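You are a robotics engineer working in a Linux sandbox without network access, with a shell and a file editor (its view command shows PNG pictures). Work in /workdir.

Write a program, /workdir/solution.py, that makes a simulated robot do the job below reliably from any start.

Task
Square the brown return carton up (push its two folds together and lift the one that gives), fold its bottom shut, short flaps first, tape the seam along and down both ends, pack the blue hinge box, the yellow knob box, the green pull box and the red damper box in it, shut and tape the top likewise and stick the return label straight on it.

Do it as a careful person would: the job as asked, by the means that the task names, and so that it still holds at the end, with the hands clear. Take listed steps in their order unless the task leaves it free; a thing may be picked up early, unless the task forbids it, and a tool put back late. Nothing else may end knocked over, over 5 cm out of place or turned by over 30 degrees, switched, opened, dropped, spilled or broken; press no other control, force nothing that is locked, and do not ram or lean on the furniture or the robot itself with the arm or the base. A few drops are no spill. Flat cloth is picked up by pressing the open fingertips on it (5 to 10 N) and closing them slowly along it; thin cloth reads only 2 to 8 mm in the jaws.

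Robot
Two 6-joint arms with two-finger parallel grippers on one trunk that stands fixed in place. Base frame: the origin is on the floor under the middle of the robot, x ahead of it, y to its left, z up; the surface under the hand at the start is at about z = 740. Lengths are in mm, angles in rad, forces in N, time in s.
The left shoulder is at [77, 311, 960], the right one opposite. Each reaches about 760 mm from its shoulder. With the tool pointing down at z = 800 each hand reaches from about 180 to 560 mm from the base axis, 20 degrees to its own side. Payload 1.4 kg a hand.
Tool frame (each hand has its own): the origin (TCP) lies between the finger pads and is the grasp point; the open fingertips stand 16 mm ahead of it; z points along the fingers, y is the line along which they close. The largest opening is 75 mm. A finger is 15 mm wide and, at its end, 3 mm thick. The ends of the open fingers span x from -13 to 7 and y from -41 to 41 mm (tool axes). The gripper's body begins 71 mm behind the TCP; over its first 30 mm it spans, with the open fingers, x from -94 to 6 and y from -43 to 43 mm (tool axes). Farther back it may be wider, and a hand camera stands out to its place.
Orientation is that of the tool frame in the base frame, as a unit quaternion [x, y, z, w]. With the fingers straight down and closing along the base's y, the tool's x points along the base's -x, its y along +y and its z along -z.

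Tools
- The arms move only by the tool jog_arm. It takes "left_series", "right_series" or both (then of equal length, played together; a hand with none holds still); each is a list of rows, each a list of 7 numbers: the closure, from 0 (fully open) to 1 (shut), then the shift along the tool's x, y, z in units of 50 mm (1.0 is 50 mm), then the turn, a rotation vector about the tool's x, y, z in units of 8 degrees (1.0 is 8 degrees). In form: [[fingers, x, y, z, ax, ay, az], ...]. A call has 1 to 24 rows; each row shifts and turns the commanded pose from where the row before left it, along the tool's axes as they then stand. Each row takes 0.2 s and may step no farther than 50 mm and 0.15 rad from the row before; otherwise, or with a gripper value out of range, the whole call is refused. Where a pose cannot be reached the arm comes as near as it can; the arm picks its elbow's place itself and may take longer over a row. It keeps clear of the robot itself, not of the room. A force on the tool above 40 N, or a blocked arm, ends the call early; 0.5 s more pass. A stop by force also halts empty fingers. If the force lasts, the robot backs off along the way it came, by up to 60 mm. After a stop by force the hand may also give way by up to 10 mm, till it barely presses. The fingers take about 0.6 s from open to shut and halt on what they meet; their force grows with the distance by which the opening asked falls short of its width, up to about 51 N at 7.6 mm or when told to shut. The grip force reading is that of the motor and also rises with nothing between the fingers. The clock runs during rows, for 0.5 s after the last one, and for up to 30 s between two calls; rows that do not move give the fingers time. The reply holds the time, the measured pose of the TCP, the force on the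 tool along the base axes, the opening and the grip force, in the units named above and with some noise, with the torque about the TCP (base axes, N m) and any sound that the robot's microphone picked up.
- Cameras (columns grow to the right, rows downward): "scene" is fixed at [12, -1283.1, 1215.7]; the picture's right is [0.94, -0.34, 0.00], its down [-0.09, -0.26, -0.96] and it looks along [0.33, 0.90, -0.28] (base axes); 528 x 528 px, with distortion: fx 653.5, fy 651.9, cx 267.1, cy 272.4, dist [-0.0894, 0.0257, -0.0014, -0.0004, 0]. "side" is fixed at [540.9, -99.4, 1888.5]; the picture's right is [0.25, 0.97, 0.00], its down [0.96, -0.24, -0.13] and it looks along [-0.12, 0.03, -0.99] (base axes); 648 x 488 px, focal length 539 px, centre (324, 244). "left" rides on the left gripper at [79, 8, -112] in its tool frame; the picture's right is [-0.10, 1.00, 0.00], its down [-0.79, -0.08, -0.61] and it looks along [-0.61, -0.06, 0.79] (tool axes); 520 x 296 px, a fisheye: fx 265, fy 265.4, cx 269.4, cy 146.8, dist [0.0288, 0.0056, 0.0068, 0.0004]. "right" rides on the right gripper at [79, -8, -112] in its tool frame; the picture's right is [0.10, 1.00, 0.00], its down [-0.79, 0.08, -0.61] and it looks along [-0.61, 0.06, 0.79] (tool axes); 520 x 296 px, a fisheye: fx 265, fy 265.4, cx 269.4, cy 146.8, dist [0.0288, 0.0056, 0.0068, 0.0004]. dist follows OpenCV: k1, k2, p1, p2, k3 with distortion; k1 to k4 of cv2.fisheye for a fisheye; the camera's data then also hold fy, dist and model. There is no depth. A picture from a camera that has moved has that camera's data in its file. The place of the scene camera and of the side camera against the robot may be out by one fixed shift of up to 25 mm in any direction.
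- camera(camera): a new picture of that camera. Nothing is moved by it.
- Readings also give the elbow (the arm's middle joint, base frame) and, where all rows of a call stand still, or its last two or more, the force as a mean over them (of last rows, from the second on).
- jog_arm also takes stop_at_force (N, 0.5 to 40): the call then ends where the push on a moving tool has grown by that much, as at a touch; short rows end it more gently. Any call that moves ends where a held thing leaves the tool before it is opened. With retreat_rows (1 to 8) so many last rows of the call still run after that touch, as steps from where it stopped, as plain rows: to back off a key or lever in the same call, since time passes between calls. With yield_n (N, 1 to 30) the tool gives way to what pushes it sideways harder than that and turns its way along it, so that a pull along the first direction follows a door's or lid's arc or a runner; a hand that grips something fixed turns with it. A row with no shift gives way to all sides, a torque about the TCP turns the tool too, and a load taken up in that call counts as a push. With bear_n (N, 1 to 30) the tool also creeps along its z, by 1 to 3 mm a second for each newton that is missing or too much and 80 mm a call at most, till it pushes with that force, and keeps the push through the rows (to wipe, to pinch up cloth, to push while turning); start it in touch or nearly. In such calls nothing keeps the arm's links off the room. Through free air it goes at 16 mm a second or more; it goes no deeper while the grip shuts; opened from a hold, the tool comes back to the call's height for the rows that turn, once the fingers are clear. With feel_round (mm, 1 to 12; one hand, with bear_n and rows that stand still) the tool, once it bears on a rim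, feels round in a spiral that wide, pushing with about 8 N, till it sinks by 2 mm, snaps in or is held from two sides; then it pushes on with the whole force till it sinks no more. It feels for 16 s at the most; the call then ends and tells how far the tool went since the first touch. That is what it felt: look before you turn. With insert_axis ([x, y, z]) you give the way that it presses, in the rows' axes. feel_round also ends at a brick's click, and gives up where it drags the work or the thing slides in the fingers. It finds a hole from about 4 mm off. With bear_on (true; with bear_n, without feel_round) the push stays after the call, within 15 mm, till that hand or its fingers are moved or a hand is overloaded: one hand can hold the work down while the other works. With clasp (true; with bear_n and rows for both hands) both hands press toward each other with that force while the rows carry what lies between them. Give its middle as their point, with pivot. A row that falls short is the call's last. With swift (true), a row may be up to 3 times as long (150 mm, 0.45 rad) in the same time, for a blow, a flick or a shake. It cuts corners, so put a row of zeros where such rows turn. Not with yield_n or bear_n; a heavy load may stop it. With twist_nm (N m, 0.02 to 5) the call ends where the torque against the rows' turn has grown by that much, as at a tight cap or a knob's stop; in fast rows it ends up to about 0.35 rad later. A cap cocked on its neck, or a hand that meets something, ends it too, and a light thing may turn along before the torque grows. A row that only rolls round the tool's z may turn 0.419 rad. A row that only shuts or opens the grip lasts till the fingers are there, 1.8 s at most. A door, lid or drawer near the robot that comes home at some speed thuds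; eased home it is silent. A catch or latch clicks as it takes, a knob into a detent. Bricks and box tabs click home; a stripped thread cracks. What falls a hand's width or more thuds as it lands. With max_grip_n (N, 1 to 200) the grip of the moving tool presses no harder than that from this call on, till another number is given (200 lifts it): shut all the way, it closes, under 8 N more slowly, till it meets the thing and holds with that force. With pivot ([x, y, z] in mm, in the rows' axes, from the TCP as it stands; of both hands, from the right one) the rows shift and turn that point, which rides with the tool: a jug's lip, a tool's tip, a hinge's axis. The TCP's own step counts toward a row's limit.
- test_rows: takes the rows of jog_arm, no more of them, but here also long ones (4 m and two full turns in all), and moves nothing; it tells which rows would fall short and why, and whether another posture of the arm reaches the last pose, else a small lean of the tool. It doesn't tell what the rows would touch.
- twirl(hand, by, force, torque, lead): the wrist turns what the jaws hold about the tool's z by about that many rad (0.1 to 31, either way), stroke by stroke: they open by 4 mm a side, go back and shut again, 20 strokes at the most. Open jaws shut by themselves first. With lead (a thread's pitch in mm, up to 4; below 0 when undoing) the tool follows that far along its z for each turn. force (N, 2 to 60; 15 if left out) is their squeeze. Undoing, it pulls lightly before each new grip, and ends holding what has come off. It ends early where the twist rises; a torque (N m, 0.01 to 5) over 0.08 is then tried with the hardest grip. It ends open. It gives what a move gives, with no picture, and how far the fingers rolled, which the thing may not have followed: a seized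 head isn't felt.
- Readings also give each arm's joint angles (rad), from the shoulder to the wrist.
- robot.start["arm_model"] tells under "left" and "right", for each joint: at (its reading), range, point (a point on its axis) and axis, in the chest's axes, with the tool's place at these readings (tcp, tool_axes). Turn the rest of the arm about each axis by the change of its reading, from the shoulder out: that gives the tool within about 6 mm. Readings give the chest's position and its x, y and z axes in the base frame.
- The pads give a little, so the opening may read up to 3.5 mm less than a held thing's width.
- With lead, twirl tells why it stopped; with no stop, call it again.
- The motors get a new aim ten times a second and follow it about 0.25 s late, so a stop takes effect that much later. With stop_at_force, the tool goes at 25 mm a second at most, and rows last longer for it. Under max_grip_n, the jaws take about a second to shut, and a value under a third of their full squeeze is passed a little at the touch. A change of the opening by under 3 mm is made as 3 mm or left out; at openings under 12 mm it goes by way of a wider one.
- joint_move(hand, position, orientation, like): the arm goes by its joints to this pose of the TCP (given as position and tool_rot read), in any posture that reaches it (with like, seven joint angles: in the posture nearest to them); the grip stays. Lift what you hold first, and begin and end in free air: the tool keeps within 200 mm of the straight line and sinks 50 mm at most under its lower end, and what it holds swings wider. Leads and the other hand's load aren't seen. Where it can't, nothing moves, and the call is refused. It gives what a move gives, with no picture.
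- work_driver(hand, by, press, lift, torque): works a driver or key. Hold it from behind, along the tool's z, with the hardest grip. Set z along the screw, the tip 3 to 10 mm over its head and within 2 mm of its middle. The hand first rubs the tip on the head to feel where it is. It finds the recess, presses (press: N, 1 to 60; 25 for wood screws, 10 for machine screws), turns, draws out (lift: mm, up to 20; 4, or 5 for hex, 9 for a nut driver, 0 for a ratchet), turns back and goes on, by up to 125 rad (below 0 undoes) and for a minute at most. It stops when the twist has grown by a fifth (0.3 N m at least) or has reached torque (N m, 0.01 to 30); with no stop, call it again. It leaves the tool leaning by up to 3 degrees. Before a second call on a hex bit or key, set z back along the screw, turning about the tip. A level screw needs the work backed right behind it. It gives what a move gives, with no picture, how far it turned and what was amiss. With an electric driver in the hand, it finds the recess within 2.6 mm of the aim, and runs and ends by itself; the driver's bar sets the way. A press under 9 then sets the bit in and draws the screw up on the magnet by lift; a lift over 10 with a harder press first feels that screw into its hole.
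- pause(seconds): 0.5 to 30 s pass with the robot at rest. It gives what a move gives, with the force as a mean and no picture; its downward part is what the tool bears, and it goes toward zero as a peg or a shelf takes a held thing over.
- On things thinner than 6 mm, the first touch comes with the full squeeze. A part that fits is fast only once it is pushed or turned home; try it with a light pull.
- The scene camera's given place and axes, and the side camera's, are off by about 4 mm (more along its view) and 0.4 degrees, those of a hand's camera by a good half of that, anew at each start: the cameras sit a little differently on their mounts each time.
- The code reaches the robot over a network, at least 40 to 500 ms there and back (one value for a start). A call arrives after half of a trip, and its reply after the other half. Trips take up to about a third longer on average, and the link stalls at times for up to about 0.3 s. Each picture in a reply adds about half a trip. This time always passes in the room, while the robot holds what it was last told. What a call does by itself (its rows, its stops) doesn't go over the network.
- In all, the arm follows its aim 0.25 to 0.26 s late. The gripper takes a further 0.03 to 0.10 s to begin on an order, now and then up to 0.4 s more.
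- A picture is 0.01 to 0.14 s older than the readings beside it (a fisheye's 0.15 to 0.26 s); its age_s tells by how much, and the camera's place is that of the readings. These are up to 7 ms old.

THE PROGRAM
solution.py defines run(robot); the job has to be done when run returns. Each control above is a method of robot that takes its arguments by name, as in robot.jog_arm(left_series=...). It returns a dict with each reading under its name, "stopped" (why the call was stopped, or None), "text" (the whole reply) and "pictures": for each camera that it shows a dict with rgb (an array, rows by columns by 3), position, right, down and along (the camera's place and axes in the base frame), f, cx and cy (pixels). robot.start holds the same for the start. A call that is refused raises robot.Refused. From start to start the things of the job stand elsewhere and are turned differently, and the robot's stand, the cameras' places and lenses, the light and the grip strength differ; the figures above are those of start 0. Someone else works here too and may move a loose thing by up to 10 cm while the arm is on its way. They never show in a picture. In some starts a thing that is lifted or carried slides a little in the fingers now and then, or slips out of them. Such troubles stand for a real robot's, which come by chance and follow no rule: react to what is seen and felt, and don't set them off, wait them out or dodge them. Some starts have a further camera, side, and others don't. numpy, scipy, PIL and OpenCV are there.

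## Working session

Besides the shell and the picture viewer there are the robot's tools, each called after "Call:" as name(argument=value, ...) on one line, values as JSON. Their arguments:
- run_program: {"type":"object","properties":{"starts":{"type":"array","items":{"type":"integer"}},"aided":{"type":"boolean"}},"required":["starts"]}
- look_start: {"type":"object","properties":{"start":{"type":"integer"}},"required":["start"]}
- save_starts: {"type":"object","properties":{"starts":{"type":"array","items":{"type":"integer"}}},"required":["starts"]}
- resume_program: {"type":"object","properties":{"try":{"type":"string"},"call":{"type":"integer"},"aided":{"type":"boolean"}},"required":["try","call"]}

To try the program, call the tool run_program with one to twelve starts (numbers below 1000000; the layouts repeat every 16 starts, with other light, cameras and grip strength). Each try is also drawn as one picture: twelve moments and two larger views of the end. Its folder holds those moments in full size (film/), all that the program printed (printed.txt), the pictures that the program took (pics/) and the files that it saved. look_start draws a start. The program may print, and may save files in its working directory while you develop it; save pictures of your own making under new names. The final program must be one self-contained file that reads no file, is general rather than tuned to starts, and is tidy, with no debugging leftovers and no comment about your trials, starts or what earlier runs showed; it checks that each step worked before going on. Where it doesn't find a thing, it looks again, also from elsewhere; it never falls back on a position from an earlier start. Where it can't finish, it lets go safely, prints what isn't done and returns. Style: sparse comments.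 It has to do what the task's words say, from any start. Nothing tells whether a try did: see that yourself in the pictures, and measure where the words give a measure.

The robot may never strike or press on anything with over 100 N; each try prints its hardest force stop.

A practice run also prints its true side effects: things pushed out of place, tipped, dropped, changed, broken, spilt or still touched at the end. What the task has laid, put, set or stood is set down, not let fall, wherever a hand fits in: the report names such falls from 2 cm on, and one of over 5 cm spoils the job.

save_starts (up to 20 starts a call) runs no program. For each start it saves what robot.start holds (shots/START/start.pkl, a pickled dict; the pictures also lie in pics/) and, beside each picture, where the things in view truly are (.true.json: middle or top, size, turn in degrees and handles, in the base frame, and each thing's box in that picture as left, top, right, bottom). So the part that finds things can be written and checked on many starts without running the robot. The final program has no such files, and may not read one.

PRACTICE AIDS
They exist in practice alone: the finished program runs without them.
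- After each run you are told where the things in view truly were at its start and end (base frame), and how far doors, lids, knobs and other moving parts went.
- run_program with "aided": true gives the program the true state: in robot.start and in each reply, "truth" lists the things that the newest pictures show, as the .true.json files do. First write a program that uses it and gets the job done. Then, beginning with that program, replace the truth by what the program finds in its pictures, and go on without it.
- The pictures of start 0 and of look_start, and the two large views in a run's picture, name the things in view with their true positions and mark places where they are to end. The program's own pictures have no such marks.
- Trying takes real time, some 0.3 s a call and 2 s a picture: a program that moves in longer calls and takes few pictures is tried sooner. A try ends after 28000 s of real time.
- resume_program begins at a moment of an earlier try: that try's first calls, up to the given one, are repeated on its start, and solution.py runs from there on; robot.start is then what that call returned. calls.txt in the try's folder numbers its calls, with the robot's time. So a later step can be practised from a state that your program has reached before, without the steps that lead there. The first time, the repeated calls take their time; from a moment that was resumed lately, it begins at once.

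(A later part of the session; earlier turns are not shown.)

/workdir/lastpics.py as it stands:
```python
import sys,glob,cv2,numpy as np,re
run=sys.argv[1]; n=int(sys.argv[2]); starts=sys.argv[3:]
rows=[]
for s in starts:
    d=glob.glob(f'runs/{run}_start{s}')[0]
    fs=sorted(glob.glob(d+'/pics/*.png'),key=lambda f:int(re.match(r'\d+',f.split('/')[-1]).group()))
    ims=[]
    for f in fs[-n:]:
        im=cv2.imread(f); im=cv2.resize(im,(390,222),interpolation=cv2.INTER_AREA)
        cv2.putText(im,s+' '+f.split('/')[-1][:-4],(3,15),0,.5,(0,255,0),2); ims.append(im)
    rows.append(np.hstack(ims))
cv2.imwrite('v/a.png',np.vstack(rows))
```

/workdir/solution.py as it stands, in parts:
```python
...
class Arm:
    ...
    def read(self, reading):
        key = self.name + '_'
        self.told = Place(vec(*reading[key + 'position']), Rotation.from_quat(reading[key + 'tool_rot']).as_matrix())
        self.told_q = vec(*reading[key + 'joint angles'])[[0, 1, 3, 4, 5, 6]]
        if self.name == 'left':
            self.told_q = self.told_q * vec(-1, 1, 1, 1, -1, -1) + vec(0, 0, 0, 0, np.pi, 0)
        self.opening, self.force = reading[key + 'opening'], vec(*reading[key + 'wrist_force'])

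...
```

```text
truly, at the start (base frame, mm): blue hinge box middle [695.0, 253.0, 759.0], turned -84.0 degrees; brown return carton inside top [377.0, 264.0, 818.0], turned -86.0 degrees; yellow knob box middle [387.0, 462.0, 759.0], turned 8.0 degrees; green pull box middle [488.0, 476.0, 755.0], turned 85.0 degrees; red damper box middle [632.0, 503.0, 754.0], turned 7.0 degrees; return label middle [472.0, -346.0, 815.0], turned -71.0 degrees; brown return carton right bottom flap middle [350.0, 76.0, 744.0], turned to -0.0 degrees (shut 90.0, open 0.0); brown return carton back bottom flap middle [344.0, 111.0, 751.0], turned to 0.0 degrees (shut 90.0, open 0.0); brown return carton left bottom flap middle [334.0, 296.0, 748.0], turned to 0.0 degrees (shut 90.0, open 0.0); brown return carton right wall middle [435.0, 82.0, 744.0], turned to 2.0 degrees (shut 90.0, open 0.0); brown return carton back wall middle [432.0, 118.0, 751.0], turned to 178.0 degrees (shut 90.0, open 0.0); brown return carton left wall middle [419.0, 302.0, 748.0], turned to 2.0 degrees (shut 90.0, open 0.0); brown return carton front bottom flap middle [333.0, 261.0, 742.0], turned to 0.0 degrees (shut 90.0, open 0.0); brown return carton left top flap middle [503.0, 308.0, 748.0], turned to 0.0 degrees (shut 90.0, open 0.0); brown return carton right top flap middle [520.0, 89.0, 744.0], turned to -0.0 degrees (shut 90.0, open 0.0); brown return carton front top flap middle [510.0, 274.0, 742.0], turned to 0.0 degrees (shut 90.0, open 0.0)
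truly, at the end (base frame, mm): brown return carton middle [507.0, 120.0, 792.0], turned -89.0 degrees; blue hinge box middle [466.0, 135.0, 765.0], turned 91.0 degrees; brown return carton inside top [430.0, 120.0, 748.0], turned -89.0 degrees; yellow knob box middle [480.0, 139.0, 803.0], turned -90.0 degrees; green pull box middle [396.0, 134.0, 762.0], turned -89.0 degrees; red damper box middle [400.0, 135.0, 791.0], turned -90.0 degrees; return label middle [398.0, 120.0, 845.0], turned -1.0 degrees; label feeder middle [496.0, -337.0, 777.0], turned -71.0 degrees; brown return carton left wall middle [429.0, 234.0, 792.0], turned to 91.5 degrees (shut 90.0, open 0.0); brown return carton left top flap middle [429.0, 195.0, 839.0], turned to 89.9 degrees (shut 90.0, open 0.0); brown return carton back top flap middle [392.0, 124.0, 843.0], turned to 90.2 degrees (shut 90.0, open 0.0); brown return carton left bottom flap middle [429.0, 195.0, 745.0], turned to 89.7 degrees (shut 90.0, open 0.0); brown return carton back wall middle [353.0, 123.0, 792.0], turned to 88.5 degrees (shut 90.0, open 0.0); brown return carton front top flap middle [469.0, 120.0, 843.0], turned to 90.2 degrees (shut 90.0, open 0.0); brown return carton back bottom flap middle [392.0, 124.0, 742.0], turned to 90.0 degrees (shut 90.0, open 0.0)
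truly, parts that move: brown return carton right bottom flap turns from 90 (shut) to 0 (open) degrees: -0 at the start, -0 to 154.3 on the way, 89.7 at the end; brown return carton back bottom flap turns from 90 (shut) to 0 (open) degrees: 0 at the start, -8.3 to 90.5 on the way, 90 at the end; brown return carton left bottom flap turns from 90 (shut) to 0 (open) degrees: 0 at the start, 0 to 154.7 on the way, 89.7 at the end; brown return carton right wall turns from 90 (shut) to 0 (open) degrees: 2 at the start, 2 to 134.5 on the way, 91.5 at the end; brown return carton back wall turns from 90 (shut) to 0 (open) degrees: 178 at the start, 45.5 to 178 on the way, 88.5 at the end; brown return carton left wall turns from 90 (shut) to 0 (open) degrees: 2 at the start, 2 to 134.5 on the way, 91.5 at the end; brown return carton front bottom flap turns from 90 (shut) to 0 (open) degrees: 0 at the start, -0.7 to 90.6 on the way, 90 at the end; brown return carton left top flap turns from 90 (shut) to 0 (open) degrees: 0 at the start, -1.5 to 100.9 on the way, 89.9 at the end
The carton is packed, taped and labelled.

start 183: the program ran to its end; ended at 2390 s after 1348 calls; force stops 0; side effects: blue hinge box was let fall 3 cm into its place; picture: runs/159_start183/film.png
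truly, at the start (base frame, mm): brown return carton middle [379.0, 83.0, 742.0], turned -79.0 degrees; blue hinge box middle [249.0, 327.0, 759.0], turned -96.0 degrees; brown return carton inside top [335.0, 74.0, 818.0], turned -79.0 degrees; yellow knob box middle [352.0, 354.0, 759.0], turned -150.0 degrees; green pull box middle [617.0, 332.0, 755.0], turned 133.0 degrees; red damper box middle [488.0, 337.0, 754.0], turned -85.0 degrees; return label middle [504.0, -416.0, 815.0], turned -109.0 degrees; brown return carton back bottom flap middle [320.0, -81.0, 751.0], turned to 0.0 degrees (shut 90.0, open 0.0); brown return carton front bottom flap middle [291.0, 66.0, 742.0], turned to 0.0 degrees (shut 90.0, open 0.0); brown return carton right bottom flap middle [331.0, -115.0, 744.0], turned to -0.0 degrees (shut 90.0, open 0.0); brown return carton left bottom flap middle [288.0, 101.0, 748.0], turned to 0.0 degrees (shut 90.0, open 0.0); brown return carton back wall middle [408.0, -64.0, 751.0], turned to 178.0 degrees (shut 90.0, open 0.0); brown return carton right wall middle [414.0, -99.0, 744.0], turned to 2.0 degrees (shut 90.0, open 0.0); brown return carton left wall middle [372.0, 117.0, 748.0], turned to 2.0 degrees (shut 90.0, open 0.0); brown return carton back top flap middle [495.0, -47.0, 751.0], turned to 0.0 degrees (shut 90.0, open 0.0); brown return carton front top flap middle [466.0, 100.0, 742.0], turned to 0.0 degrees (shut 90.0, open 0.0)
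truly, at the end (base frame, mm): brown return carton middle [520.0, -22.0, 792.0], turned -90.0 degrees; blue hinge box middle [476.0, -11.0, 766.0], turned 80.0 degrees; brown return carton inside top [444.0, -22.0, 748.0], turned -90.0 degrees; yellow knob box middle [486.0, -8.0, 804.0], turned 88.0 degrees; green pull box middle [409.0, -10.0, 762.0], turned 90.0 degrees; red damper box middle [414.0, -7.0, 791.0], turned 90.0 degrees; return label middle [410.0, -20.0, 845.0], turned 0.0 degrees; label feeder middle [528.0, -425.0, 777.0], turned -109.0 degrees; red tape gun middle [499.0, -258.0, 769.0], turned 6.0 degrees; brown return carton right wall middle [443.0, -133.0, 792.0], turned to 90.1 degrees (shut 90.0, open 0.0); brown return carton right top flap middle [443.0, -95.0, 836.0], turned to 94.1 degrees (shut 90.0, open 0.0); brown return carton left wall middle [444.0, 90.0, 792.0], turned to 90.1 degrees (shut 90.0, open 0.0)
truly, parts that move: brown return carton back bottom flap turns from 90 (shut) to 0 (open) degrees: 0 at the start, -9.8 to 90.6 on the way, 90 at the end; brown return carton front bottom flap turns from 90 (shut) to 0 (open) degrees: 0 at the start, -0.9 to 90.7 on the way, 90 at the end; brown return carton right bottom flap turns from 90 (shut) to 0 (open) degrees: -0 at the start, -0 to 154 on the way, 89.7 at the end; brown return carton left bottom flap turns from 90 (shut) to 0 (open) degrees: 0 at the start, 0 to 154.7 on the way, 89.7 at the end; brown return carton back wall turns from 90 (shut) to 0 (open) degrees: 178 at the start, 45.6 to 178 on the way, 89.9 at the end; brown return carton right wall turns from 90 (shut) to 0 (open) degrees: 2 at the start, 2 to 134.4 on the way, 90.1 at the end; brown return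 carton left wall turns from 90 (shut) to 0 (open) degrees: 2 at the start, 2 to 134.4 on the way, 90.1 at the end; brown return carton back top flap turns from 90 (shut) to 0 (open) degrees: 0 at the start, -0.8 to 90.4 on the way, 90.2 at the end
The carton is packed, taped and labelled.

start 184: the program ran to its end; ended at 2114 s after 1263 calls; force stops 0; side effects: none; picture: runs/159_start184/film.png
truly, at the start (base frame, mm): brown return carton middle [334.0, 90.0, 742.0], turned -95.0 degrees; blue hinge box middle [233.0, 290.0, 759.0], turned 31.0 degrees; brown return carton inside top [289.0, 93.0, 818.0], turned -95.0 degrees; yellow knob box middle [366.0, 355.0, 759.0], turned 124.0 degrees; green pull box middle [541.0, 288.0, 755.0], turned 21.0 degrees; red damper box middle [639.0, 393.0, 754.0], turned -53.0 degrees; return label middle [466.0, -446.0, 815.0], turned -100.0 degrees; brown return carton back bottom flap middle [233.0, -52.0, 751.0], turned to 0.0 degrees (shut 90.0, open 0.0); brown return carton back wall middle [321.0, -60.0, 751.0], turned to 178.0 degrees (shut 90.0, open 0.0); brown return carton front bottom flap middle [245.0, 97.0, 742.0], turned to 0.0 degrees (shut 90.0, open 0.0); brown return carton right bottom flap middle [234.0, -88.0, 744.0], turned to -0.0 degrees (shut 90.0, open 0.0); brown return carton right wall middle [318.0, -95.0, 744.0], turned to 2.0 degrees (shut 90.0, open 0.0); brown return carton left bottom flap middle [252.0, 132.0, 748.0], turned to 0.0 degrees (shut 90.0, open 0.0); brown return carton left wall middle [337.0, 125.0, 748.0], turned to 2.0 degrees (shut 90.0, open 0.0); brown return carton back top flap middle [410.0, -67.0, 751.0], turned to 0.0 degrees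 (shut 90.0, open 0.0); brown return carton front top flap middle [422.0, 82.0, 742.0], turned to 0.0 degrees (shut 90.0, open 0.0)
truly, at the end (base frame, mm): brown return carton middle [499.0, -24.0, 792.0], turned -91.0 degrees; blue hinge box middle [457.0, -9.0, 766.0], turned -91.0 degrees; yellow knob box middle [471.0, -9.0, 804.0], turned -91.0 degrees; green pull box middle [393.0, -10.0, 762.0], turned -91.0 degrees; red damper box middle [391.0, -8.0, 791.0], turned -91.0 degrees; return label middle [390.0, -21.0, 845.0], turned -2.0 degrees; label feeder middle [492.0, -450.0, 777.0], turned -100.0 degrees; red tape gun middle [412.0, -288.0, 769.0], turned -3.0 degrees; brown return carton right wall middle [419.0, -133.0, 792.0], turned to 91.2 degrees (shut 90.0, open 0.0); brown return carton right top flap middle [421.0, -95.0, 837.0], turned to 93.8 degrees (shut 90.0, open 0.0); brown return carton left wall middle [424.0, 91.0, 792.0], turned to 91.2 degrees (shut 90.0, open 0.0)
truly, parts that move: brown return carton back bottom flap turns from 90 (shut) to 0 (open) degrees: 0 at the start, -9.7 to 90.6 on the way, 90 at the end; brown return carton back wall turns from 90 (shut) to 0 (open) degrees: 178 at the start, 46.4 to 178 on the way, 88.8 at the end; brown return carton front bottom flap turns from 90 (shut) to 0 (open) degrees: 0 at the start, -0.8 to 90.6 on the way, 90 at the end; brown return carton right bottom flap turns from 90 (shut) to 0 (open) degrees: -0 at the start, -0 to 153.6 on the way, 89.7 at the end; brown return carton right wall turns from 90 (shut) to 0 (open) degrees: 2 at the start, 2 to 133.6 on the way, 91.2 at the end; brown return carton left bottom flap turns from 90 (shut) to 0 (open) degrees: 0 at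 the start, 0 to 154 on the way, 89.7 at the end; brown return carton left wall turns from 90 (shut) to 0 (open) degrees: 2 at the start, 2 to 133.6 on the way, 91.2 at the end; brown return carton back top flap turns from 90 (shut) to 0 (open) degrees: 0 at the start, -0.6 to 90.4 on the way, 90.2 at the end
The carton is packed, taped and labelled.
```

```bash
cd /workdir && cmp final.py solution.py && cmp final_159.py solution.py && echo same; ls runs/159_start173 runs/159_start173/film; ls runs/159_start173/pics | sort -n | tail -12; python3 lastpics.py 159 5 173 174 175 176 177 178 && cp v/a.png v/b.png && python3 lastpics.py 159 5 179 180 181 182 183 184
```

```text
same
runs/159_start173:
calls.txt
film
film.png
pics
printed.txt
solution.py

runs/159_start173/film:
00_0s.png
01_46s.png
02_121s.png
03_224s.png
04_349s.png
05_550s.png
06_870s.png
07_1071s.png
08_1324s.png
09_1633s.png
10_2232s.png
11_2565s.png
1319_left.json
1319_left.png
1322_left.json
1322_left.png
1325_left.json
1325_left.png
1329_right.json
1329_right.png
1332_right.json
1332_right.png
1335_right.json
1335_right.png
```

View /workdir/v/b.png

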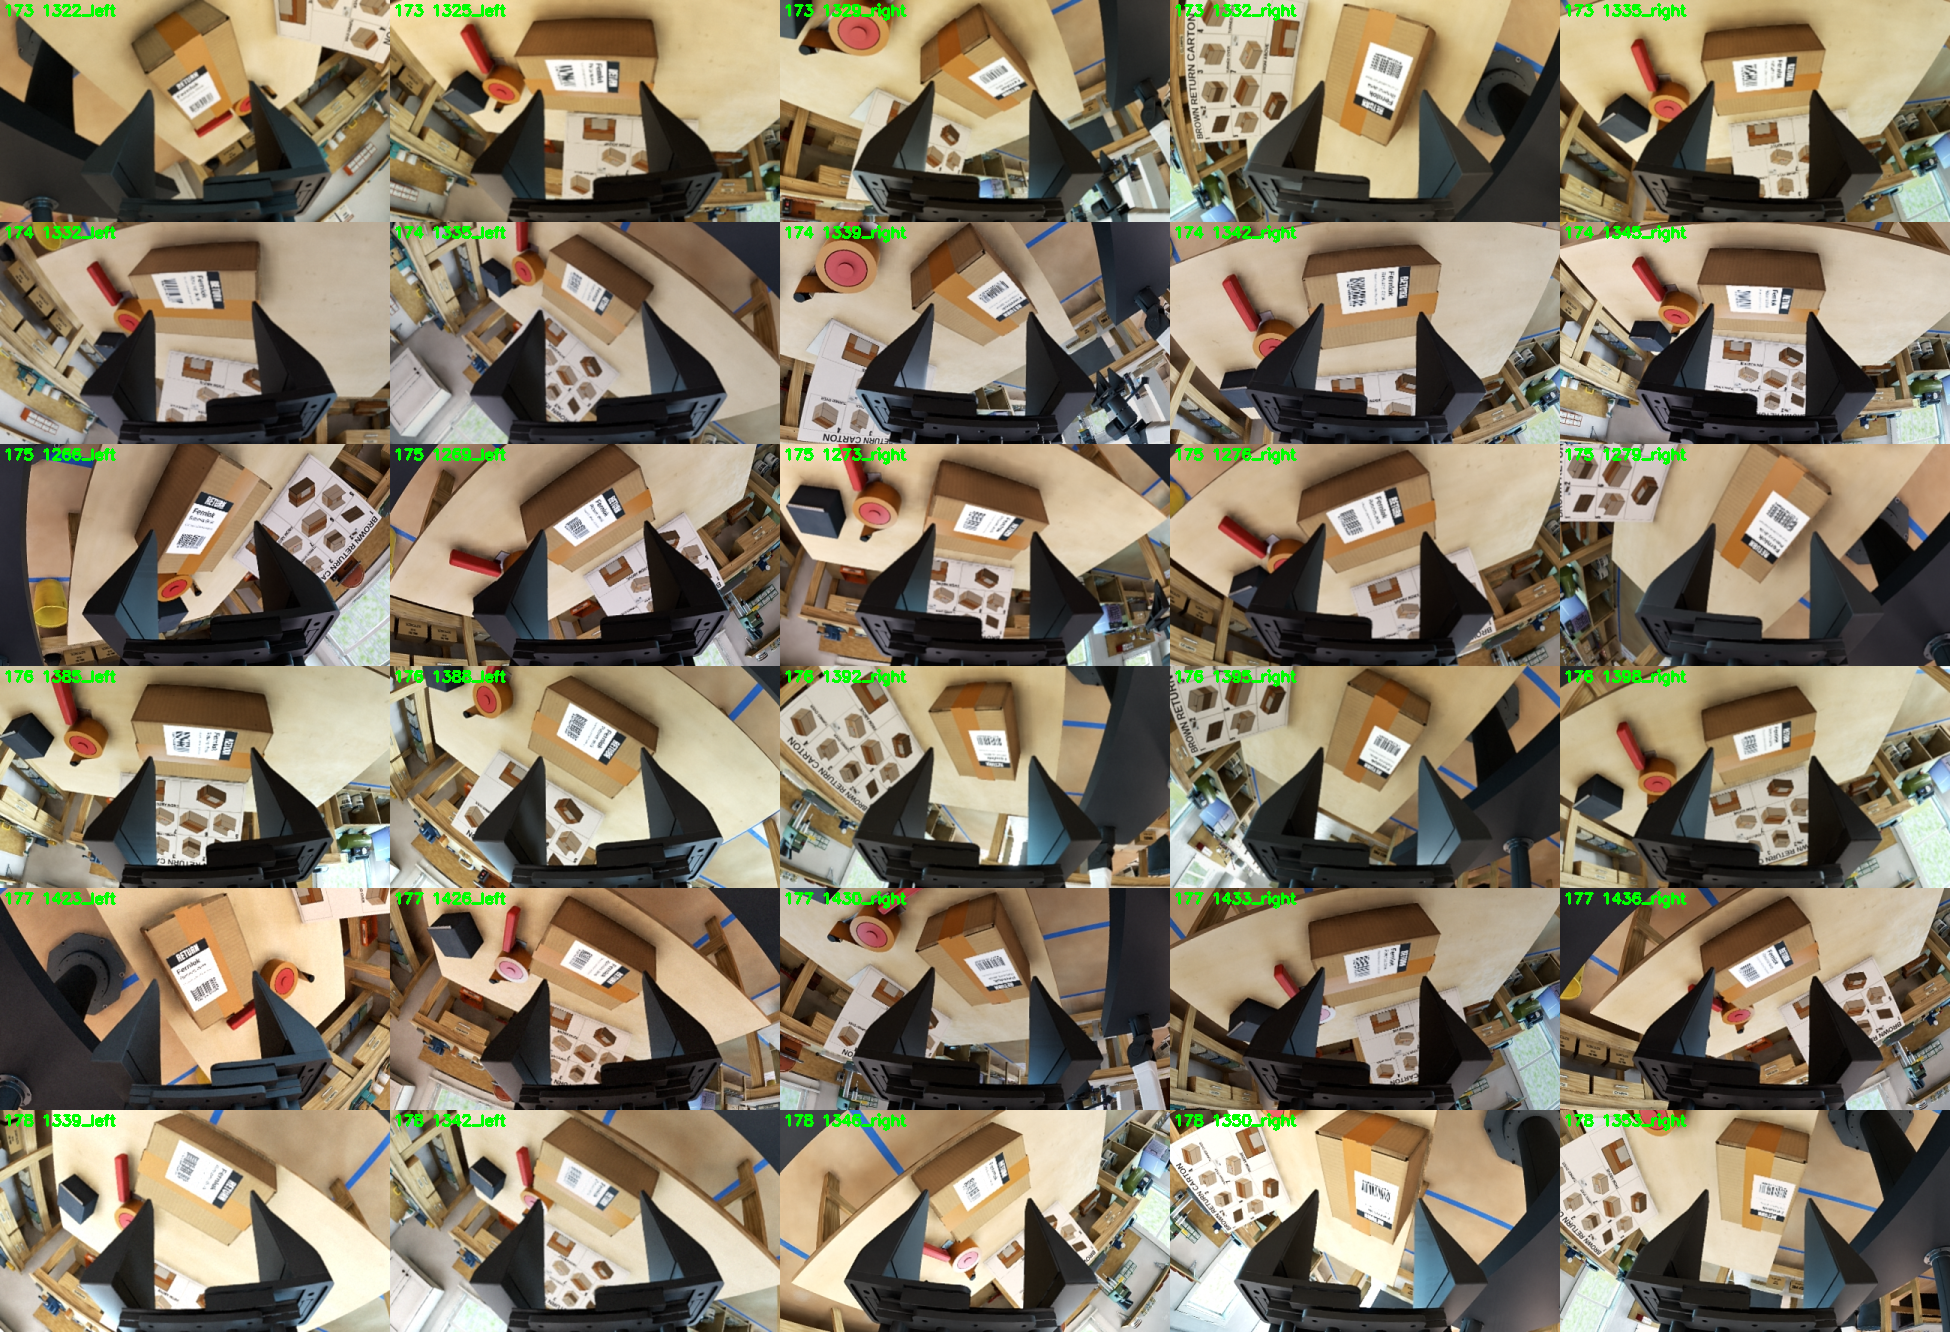

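View /workdir/v/a.png

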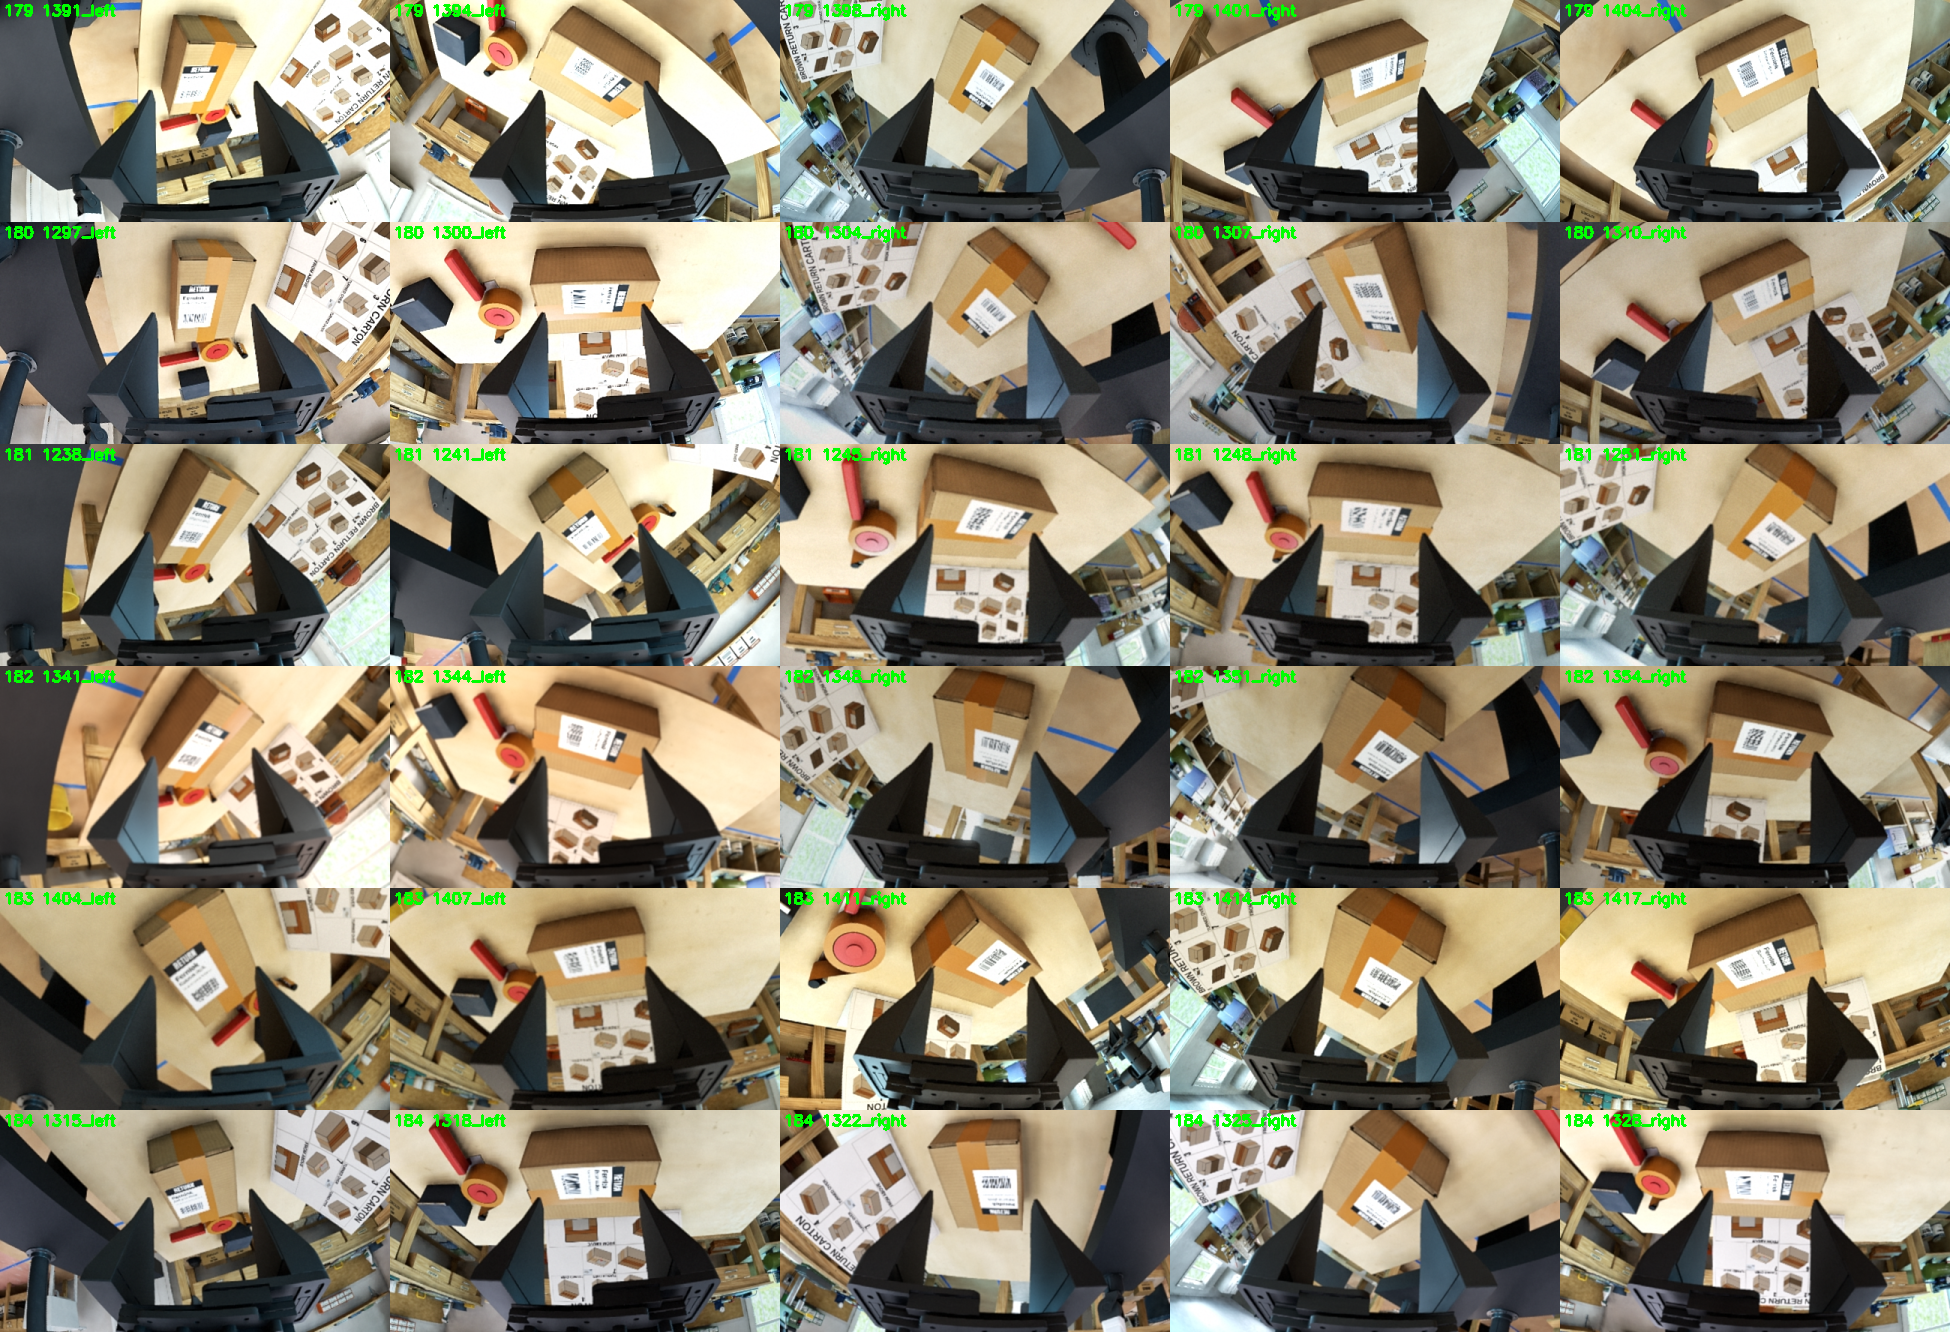

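```bash
cd /workdir && head -5 runs/159_start183/calls.txt | cut -c1-260; echo; for d in runs/159_start*; do echo $d $(wc -l < $d/calls.txt) $(cat $d/printed.txt | tr '\n' ' '); done; echo; cat runs/159_start*/calls.txt | sed -E 's/[0-9]+(\.[0-9]+)?/N/g' | cut -c1-150 | sort | uniq -c | sort -rn | head -30; cat rangepics.py
```

```text
1 3.1 s jog_arm
2 4.8 s jog_arm
3 8.4 s jog_arm
4 9.6 s pause
5 9.8 s camera

runs/159_start173 1264 The carton is packed, taped and labelled.
runs/159_start174 1280 The carton is packed, taped and labelled.
runs/159_start175 1212 The carton is packed, taped and labelled.
runs/159_start176 1333 The carton is packed, taped and labelled.
runs/159_start177 1372 The carton is packed, taped and labelled.
runs/159_start178 1284 The carton is packed, taped and labelled.
runs/159_start179 1336 The carton is packed, taped and labelled.
runs/159_start180 1244 The carton is packed, taped and labelled.
runs/159_start181 1182 The carton is packed, taped and labelled.
runs/159_start182 1287 The carton is packed, taped and labelled.
runs/159_start183 1348 The carton is packed, taped and labelled.
runs/159_start184 1263 The carton is packed, taped and labelled.

   9244 N N s jog_arm
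   3103 N N s pause
   3043 N N s camera
     15 N N s joint_move
import sys,glob,cv2,numpy as np,re
run=sys.argv[1]; s=sys.argv[2]; a=int(sys.argv[3]); b=int(sys.argv[4]); cols=int(sys.argv[5]); sc=float(sys.argv[6])
d=glob.glob(f'runs/{run}_start{s}')[0]
num=lambda f:int(re.match(r'\d+',f.split('/')[-1]).group())
fs=[f for f in sorted(glob.glob(d+'/pics/*.png'),key=num) if a<=num(f)<=b]
ims=[]
for f in fs:
    im=cv2.imread(f); im=cv2.resize(im,(int(520*sc),int(296*sc)),interpolation=cv2.INTER_AREA)
    cv2.putText(im,f.split('/')[-1][:-4],(3,15),0,.5,(0,255,0),2); ims.append(im)
while len(ims)%cols: ims.append(ims[0]*0)
cv2.imwrite('v/a.png',np.vstack([np.hstack(ims[i:i+cols]) for i in range(0,len(ims),cols)])); print(len(fs))
```

```bash
cd /workdir && cat src/j_pack.py | grep -v "self.note\|self.st(\|self.tell" | head -120; grep -n "def handle" -A28 final.py
```

```text
    # packing

    def box_grips(self, name, box):
        """Ways to grip the box across its width, the plainest first, each as the tool's place in the box's frame."""
        length, width, height = BOXES[name]
        options = sorted(product((0, 10, 20, 30, 40, 48, -10, -20), (0, -8, 8), (0, .5)), key=lambda option: np.abs(option) @ (1, 4, 15))
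        for (lean, side, off), flip in product(options, (0, 180)):
            R = turn(Z, flip)
            tip = R @ vec(-off * (length / 2 - 18), 0, max(height / 2 - 20, 9 + abs(side) / 2 - height / 2))
            yield Aim(box(tip), box.R @ R @ down(0, lean, side), TIP), max(1 - (width + 24) / OPENING, 0), lean == side == off == 0

    def box_room(self, name, box, *skip):
        """How freely the box would lie there."""
        length, width, _ = BOXES[name]
        spine = box(np.outer((-1, 0, 1), X) * (length - width + 10) / 2)
        return min(self.inside_table(spine).min(), *[distance(spine, b).min() for b in self.blocks(name, *skip)]) - width / 2

    def take_box(self, name, box, aim, closure):
        """Grips and lifts the box; tells where it sits in the hand."""
        left, size = self.left, BOXES[name]
        self.travel(left, aim.by(45 * Z).back(10), closure)
        seen = self.check_stayed(name, left)
        box, aim = seen, aim.carried(box, seen)
        self.go(left, aim.by(16 * Z).back(14), step=15)
        self.settle(left)
        self.go(left, aim, step=10)
        if norm(self.miss(left)) > 22:
            raise Miss(f'the fingers do not get round the {name} box')
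        self.grip(left, 1, 14)
        if abs(left.opening - size[1]) > 12:
            raise Miss(f'the {name} box was missed')
        hand = left.pose
        held = Place(hand.local(box.p), hand.R.T @ box.R)
        self.carry_box(size, held)
        self.put_back = partial(self.lay_box, name, box, aim)
        del self.room[name]
        self.go(left, aim.by(45 * Z), step=12)
        return held

    def carry_box(self, size, held):
        balls = [(*held(x, 0, 0), size[1] / 2) for x in np.linspace(-1, 1, 4) * (size[0] - size[1] + 10) / 2]
        self.left.hold(1.2, held.p, balls)

    def release_box(self, size):
        self.left.hold()
        self.grip(self.left, max(1 - (size[1] + 8) / OPENING, 0))

    def lay_box(self, name, box, aim):
        left = self.left
        self.travel(left, aim.by(40 * Z), pace=.7)
        self.go(left, aim.by(-1 * Z), step=8)
        self.release_box(BOXES[name])
        self.go(left, aim.by(45 * Z).back(10), step=15)
        self.enter(name, box)

    def handy_spot(self, name, box, aim, closure):
        """A free place where the hand can take the box from straight above, and the aim that lays it there."""
        left, size = self.left, BOXES[name]
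        tool = Place(box.local(aim.point), box.R.T @ aim.R)

        def grip_at(spot):
            return Aim(spot(tool.p), spot.R @ tool.R, TIP)

        def rate(spot):
            aims = [grip_at(spot), Aim(spot(0, 0, size[2] / 2 - 20), down(heading(-grip_at(spot).R[:, 0])), TIP)]
            room = self.box_room(name, spot) - 12
            return room - 100 if room < 0 else min(room, self.ease(left, aims, closure, [name, 'table']), self.freedom(left, *aims))

        ahead = 180 * (tool.R[0, 0] > 0)
        spots = [Place(left.base * (1, 1, 0) + turn(Z, a) @ vec(r, 0, box.p[2]), turn(Z, a + ahead))
                 for r, a in product(range(280, 470, 20), range(-40, 80, 5))]
        spot = choose(sorted(spots, key=lambda s: norm(s.p - box.p)), rate, 15, 0, f'to set the {name} box down')
        return spot, grip_at(spot)

    def rake(self, name, box):
        """Hooks the fingertips over the box's far edge and draws it nearer."""
        left, size = self.left, BOXES[name]
        bearing = heading(box.p - left.base)
        slant = wrap(box.yaw + 90 - bearing, 180)
        across, toward = turn(Z, bearing + slant) @ X, turn(Z, bearing + slant / 2) @ -X

        def stroke(way, lean, part):
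            hook = Aim(box.p + across * (size[1] / 2 + 14) + Z * (size[2] / 2 - 14 / np.tan(rad(lean))),
                       down(bearing + part * slant, lean), vec(7, 0, 16))
            drawn = hook.by(toward * way)._replace(R=down(bearing + part * slant, max(lean - way / 5, 45)))
            return [hook.by(25 * Z + 25 * toward), hook.by(12 * Z), hook.push(-2 * Z), drawn.push(-2 * Z), drawn.by(40 * Z)]

        def rate(option):
            room = self.box_room(name, Place(box.p + toward * option[0], box.R), 'work')
            aims = stroke(*option)
            return min(room + 5, self.ease(left, aims, .6, [name, 'work'], tips=False), self.freedom(left, *aims) + 6)

        option = choose(product((100, 70, 40), (45, 50, 55, 60, 64), (1, .5, 0)), rate, 3, -np.inf, f'to draw the {name} box nearer')
        if rate(option) < -6:
            return self.clear_lane(name)
        aims = stroke(*option)
        self.travel(left, aims[0], .6)
        self.go(left, aims[1], step=10)
        self.settle(left)
        self.go(left, *aims[2:], step=9)

    def clear_lane(self, name):
        """Moves the other boxes out from between this one and the shoulder."""
        box, before = self.places[name], self.room.get('work', [])
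        if len(before) > 1:
            raise Trouble(f'the {name} box is hemmed in')
        lane = place(*box.p[:2], TABLE, heading(box.p - self.left.base)).block((-130, -70, 0), (50, 70, 1))
        self.room['work'] = [*before, lane]
        try:
            for other in set(BOXES) - self.packed - {name}:
                if self.in_the_way(other):
                    self.handle(self.left, other, lambda: self.get_ready(other))
        finally:
            self.room['work'] = before

    def put_in(self, name):
        left, size, slot, spot = self.left, BOXES[name], SLOTS[name], self.carton
        box, grip, closure = self.get_ready(name)
        held = self.take_box(name, box, grip, closure)
        R = spot.R @ turn(Y, -slot[3]) @ turn(X, 1) @ turn(Z, -90 if held.R[0, 0] < 0 else 90) @ held.R.T
1100:    def handle(self, arm, name, work):
1101-        """Does the work, and begins it anew whenever the thing is missed or slips away."""
1102-        for _ in range(6):
1103-            try:
1104-                return work()
1105-            except Miss:
1106-                if name not in self.room:
1107-                    old, under = self.places[name], arm.pose(arm.centre)[:2]
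1108-                    self.enter(name, Place(vec(*under, old.p[2]), old.R))
1109-                    if name == 'gun':
1110-                        self.room['unseen'] = [place(*under, TABLE).block((-160, -160, 0), (160, 160, 140))]
1111-                arm.hold()
1112-                self.grip(arm, 0)
1113-                lifted = arm.aim.push(NONE).by(max(TABLE + 110 - arm.aim.point[2], 0) * Z)
1114-                self.go(arm, choose([arm.tipped(lifted, a) for a in (0, 10, 20)], arm.reach, 18, -np.inf, 'to draw back'), step=20)
1115-        raise Trouble(f'the {name} cannot be kept in the hand')
1116-
1117-    def find_card(self, points):
1118-        """The instruction card is the plane that most of the high points lie in."""
1119-        points = points[(points[:, 2] > TABLE + 85) & (self.inside_table(points) > -60)]
1120-        for width in (60, 25, 12, 8):
1121-            middle = np.median(points, 0)
1122-            normal = np.linalg.eigh(np.cov(points.T))[1][:, 0]
1123-            points = points[np.abs((points - middle) @ normal) < width]
1124-        card = Place(middle, frame(normal * np.sign(normal[0]), Z))
1125-        low, high = np.percentile(card.local(points), (.5, 99.5), axis=0)
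1126-        self.room['card'] = [card.block((low[0] - 130, low[1] - 40, -3), (high[0] + 25, high[1] + 40, 150))]
1127-
1128-    def survey(self):
```

```bash
cd /workdir && python3 rangepics.py 159 181 700 860 7 .52 && cp v/a.png v/b.png && python3 rangepics.py 159 183 600 830 8 .46
```

```text
34
50
```

View /workdir/v/b.png

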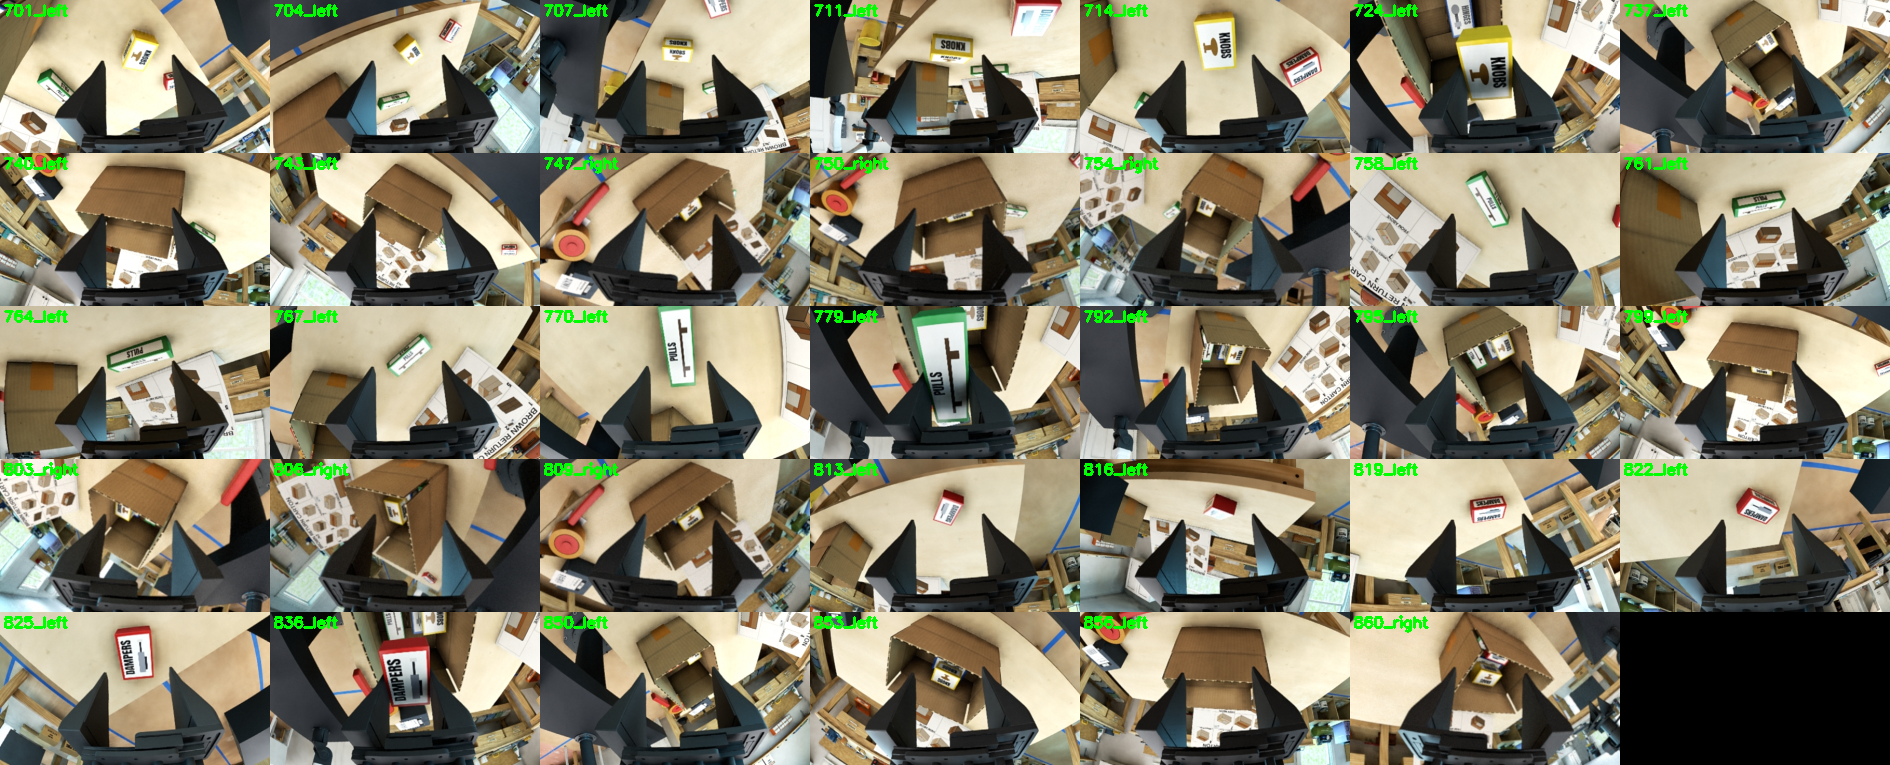

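View /workdir/v/a.png

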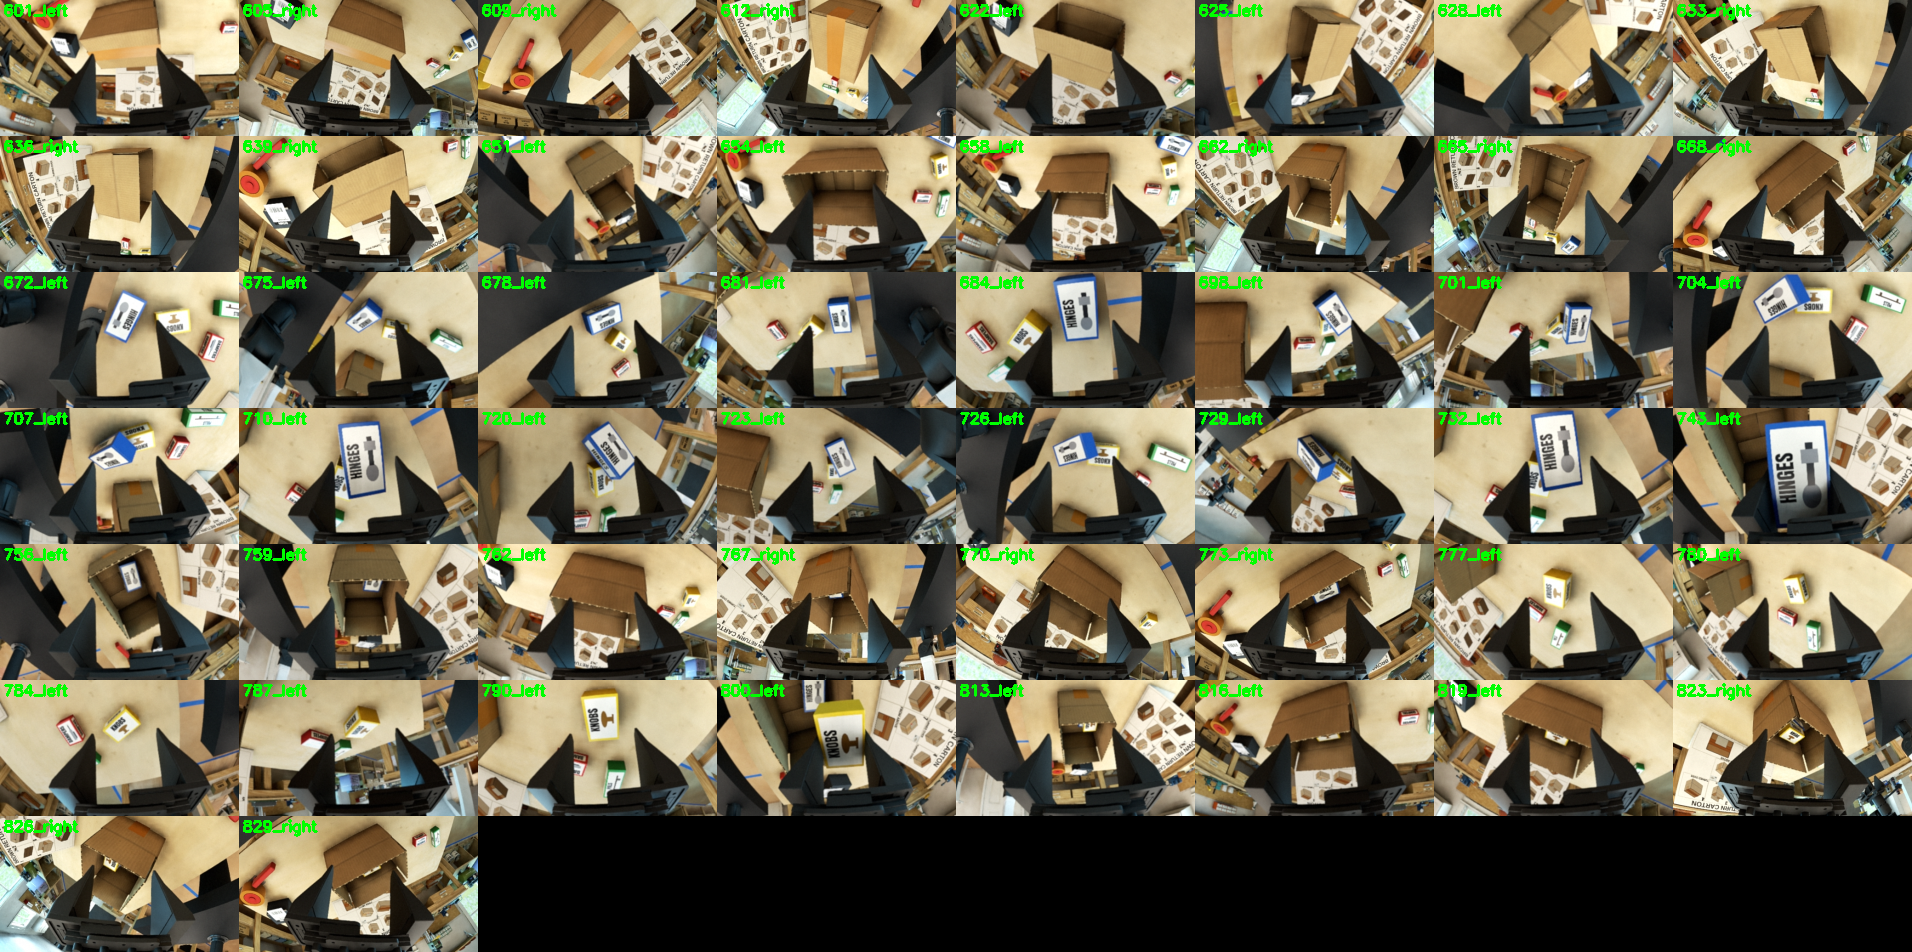

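```bash
cd /workdir && python3 - <<'EOF'
import glob
for d in sorted(glob.glob('runs/159_start*'))+['runs/158_start162']:
    rows=[l.split() for l in open(d+'/calls.txt')]
    t=[float(r[1]) for r in rows]
    print(d,[(rows[i][0],round(t[i]-t[i-1])) for i in range(1,len(rows)) if rows[i][3]=='pause' and t[i]-t[i-1]>7])
EOF
grep -n "self.wait(" solution.py
echo; wc solution.py; grep -n "^import\|^from" solution.py; grep -n "print(\|open(\|imwrite\|truth\|pickle\|__import__\|\.save(\|load(" solution.py; echo; grep -n "#" solution.py | cut -c1-170; cmp solution.py runs/159_start184/solution.py && echo tested-version
```

```text
runs/159_start173 [('202', 21), ('258', 26), ('317', 11), ('889', 26), ('948', 11)]
runs/159_start174 [('182', 21), ('238', 26), ('297', 11), ('901', 26), ('960', 11)]
runs/159_start175 [('202', 21), ('258', 26), ('317', 11), ('865', 26), ('924', 11)]
runs/159_start176 [('299', 21), ('354', 26), ('413', 11), ('985', 26), ('1044', 11)]
runs/159_start177 [('203', 21), ('256', 26), ('315', 11), ('964', 26), ('1023', 11)]
runs/159_start178 [('203', 21), ('259', 26), ('318', 11), ('933', 26), ('992', 11)]
runs/159_start179 [('206', 21), ('262', 26), ('321', 11), ('956', 26), ('1015', 11)]
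runs/159_start180 [('203', 21), ('259', 26), ('318', 11), ('866', 26), ('925', 11)]
runs/159_start181 [('182', 21), ('237', 26), ('296', 11), ('838', 26), ('897', 11)]
runs/159_start182 [('203', 21), ('260', 26), ('319', 11), ('907', 26), ('966', 11)]
runs/159_start183 [('204', 21), ('260', 26), ('319', 11), ('914', 26), ('973', 11)]
runs/159_start184 [('201', 21), ('256', 26), ('315', 11), ('912', 26), ('971', 11)]
runs/158_start162 [('202', 21), ('293', 21), ('324', 26)]
942:        self.wait(.5)
1437:        self.wait(20)
1580:        self.wait(20)
1604:        self.wait(25)
1663:        self.wait(10)

  2387  14736 120784 solution.py
2:import re
3:from collections import namedtuple
4:from contextlib import suppress
5:from functools import cached_property, partial
6:from heapq import heappop, heappush
7:from itertools import combinations, islice, product
9:import cv2
10:import numpy as np
11:from scipy.sparse import csr_matrix
12:from scipy.spatial.distance import cdist
13:from scipy.spatial.transform import Rotation
2376:                print(f'Stopped: {trouble}. Not done: {", ".join(step[0] for step in steps[i:])}.')
2383:        print('The carton is packed, taped and labelled.')

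28:# ---------------------------------------------------------------- geometry
177:# ---------------------------------------------------------------- the arms
551:# ---------------------------------------------------------------- the hand cameras
683:# Shapes are stacks of plates, each given by a corner and its two neighbours.
821:# ---------------------------------------------------------------- the things
854:# A thing's shape in its own frame, that frame's height, how it shows on a map and at its edges, and how it lies.
889:# How the opened carton may be found: the height to its upper hinges, likely angles of the flaps there, likely shears.
1066:                found.append((spot, 1.3 * quality))  # its side plate hides part of the outline
1263:# ---------------------------------------------------------------- the job
1266:# Where each box goes in the carton, and by what angle the hand leans in to clear the wall there.
1284:    # laying the flat carton ready
1365:    # squaring
1412:            if right.pose(LOW_TIP)[2] < TABLE + floor + 2.6:  # any higher, it is between the layers
1446:    # turning the carton over
1555:    # flaps
1624:        # One finger holds the left short flap down, which a packed carton has no room to overbend.
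1669:    # the tape gun
1997:    # packing
2198:    # the label
2307:    # the whole job
tested-version
```

```bash
cd /workdir && grep -n '"""' solution.py | grep -i "start \|trial\|run\b\|runs\|earlier\|tried\|practice\|debug" | cut -c1-190; python3 - <<'EOF'
import ast,re
src=open('/workdir/solution.py').read()
tree=ast.parse(src)
names=[n.name for n in ast.walk(tree) if isinstance(n,(ast.FunctionDef,ast.ClassDef))]
print('unused:',[n for n in names if len(re.findall(r'\b'+n+r'\b',src))<2 and not n.startswith('__')])
EOF
```

```text
401:        """Runs one list of aims for each arm in step with each other."""
702:    """How far each ray runs until it meets a plate."""
883:    """The frame on a flap's hinge: x is its outward normal, z runs to its edge."""
1032:        """How dark a line runs there between the flaps; only this tells the flat carton from itself turned about."""
unused: []
```

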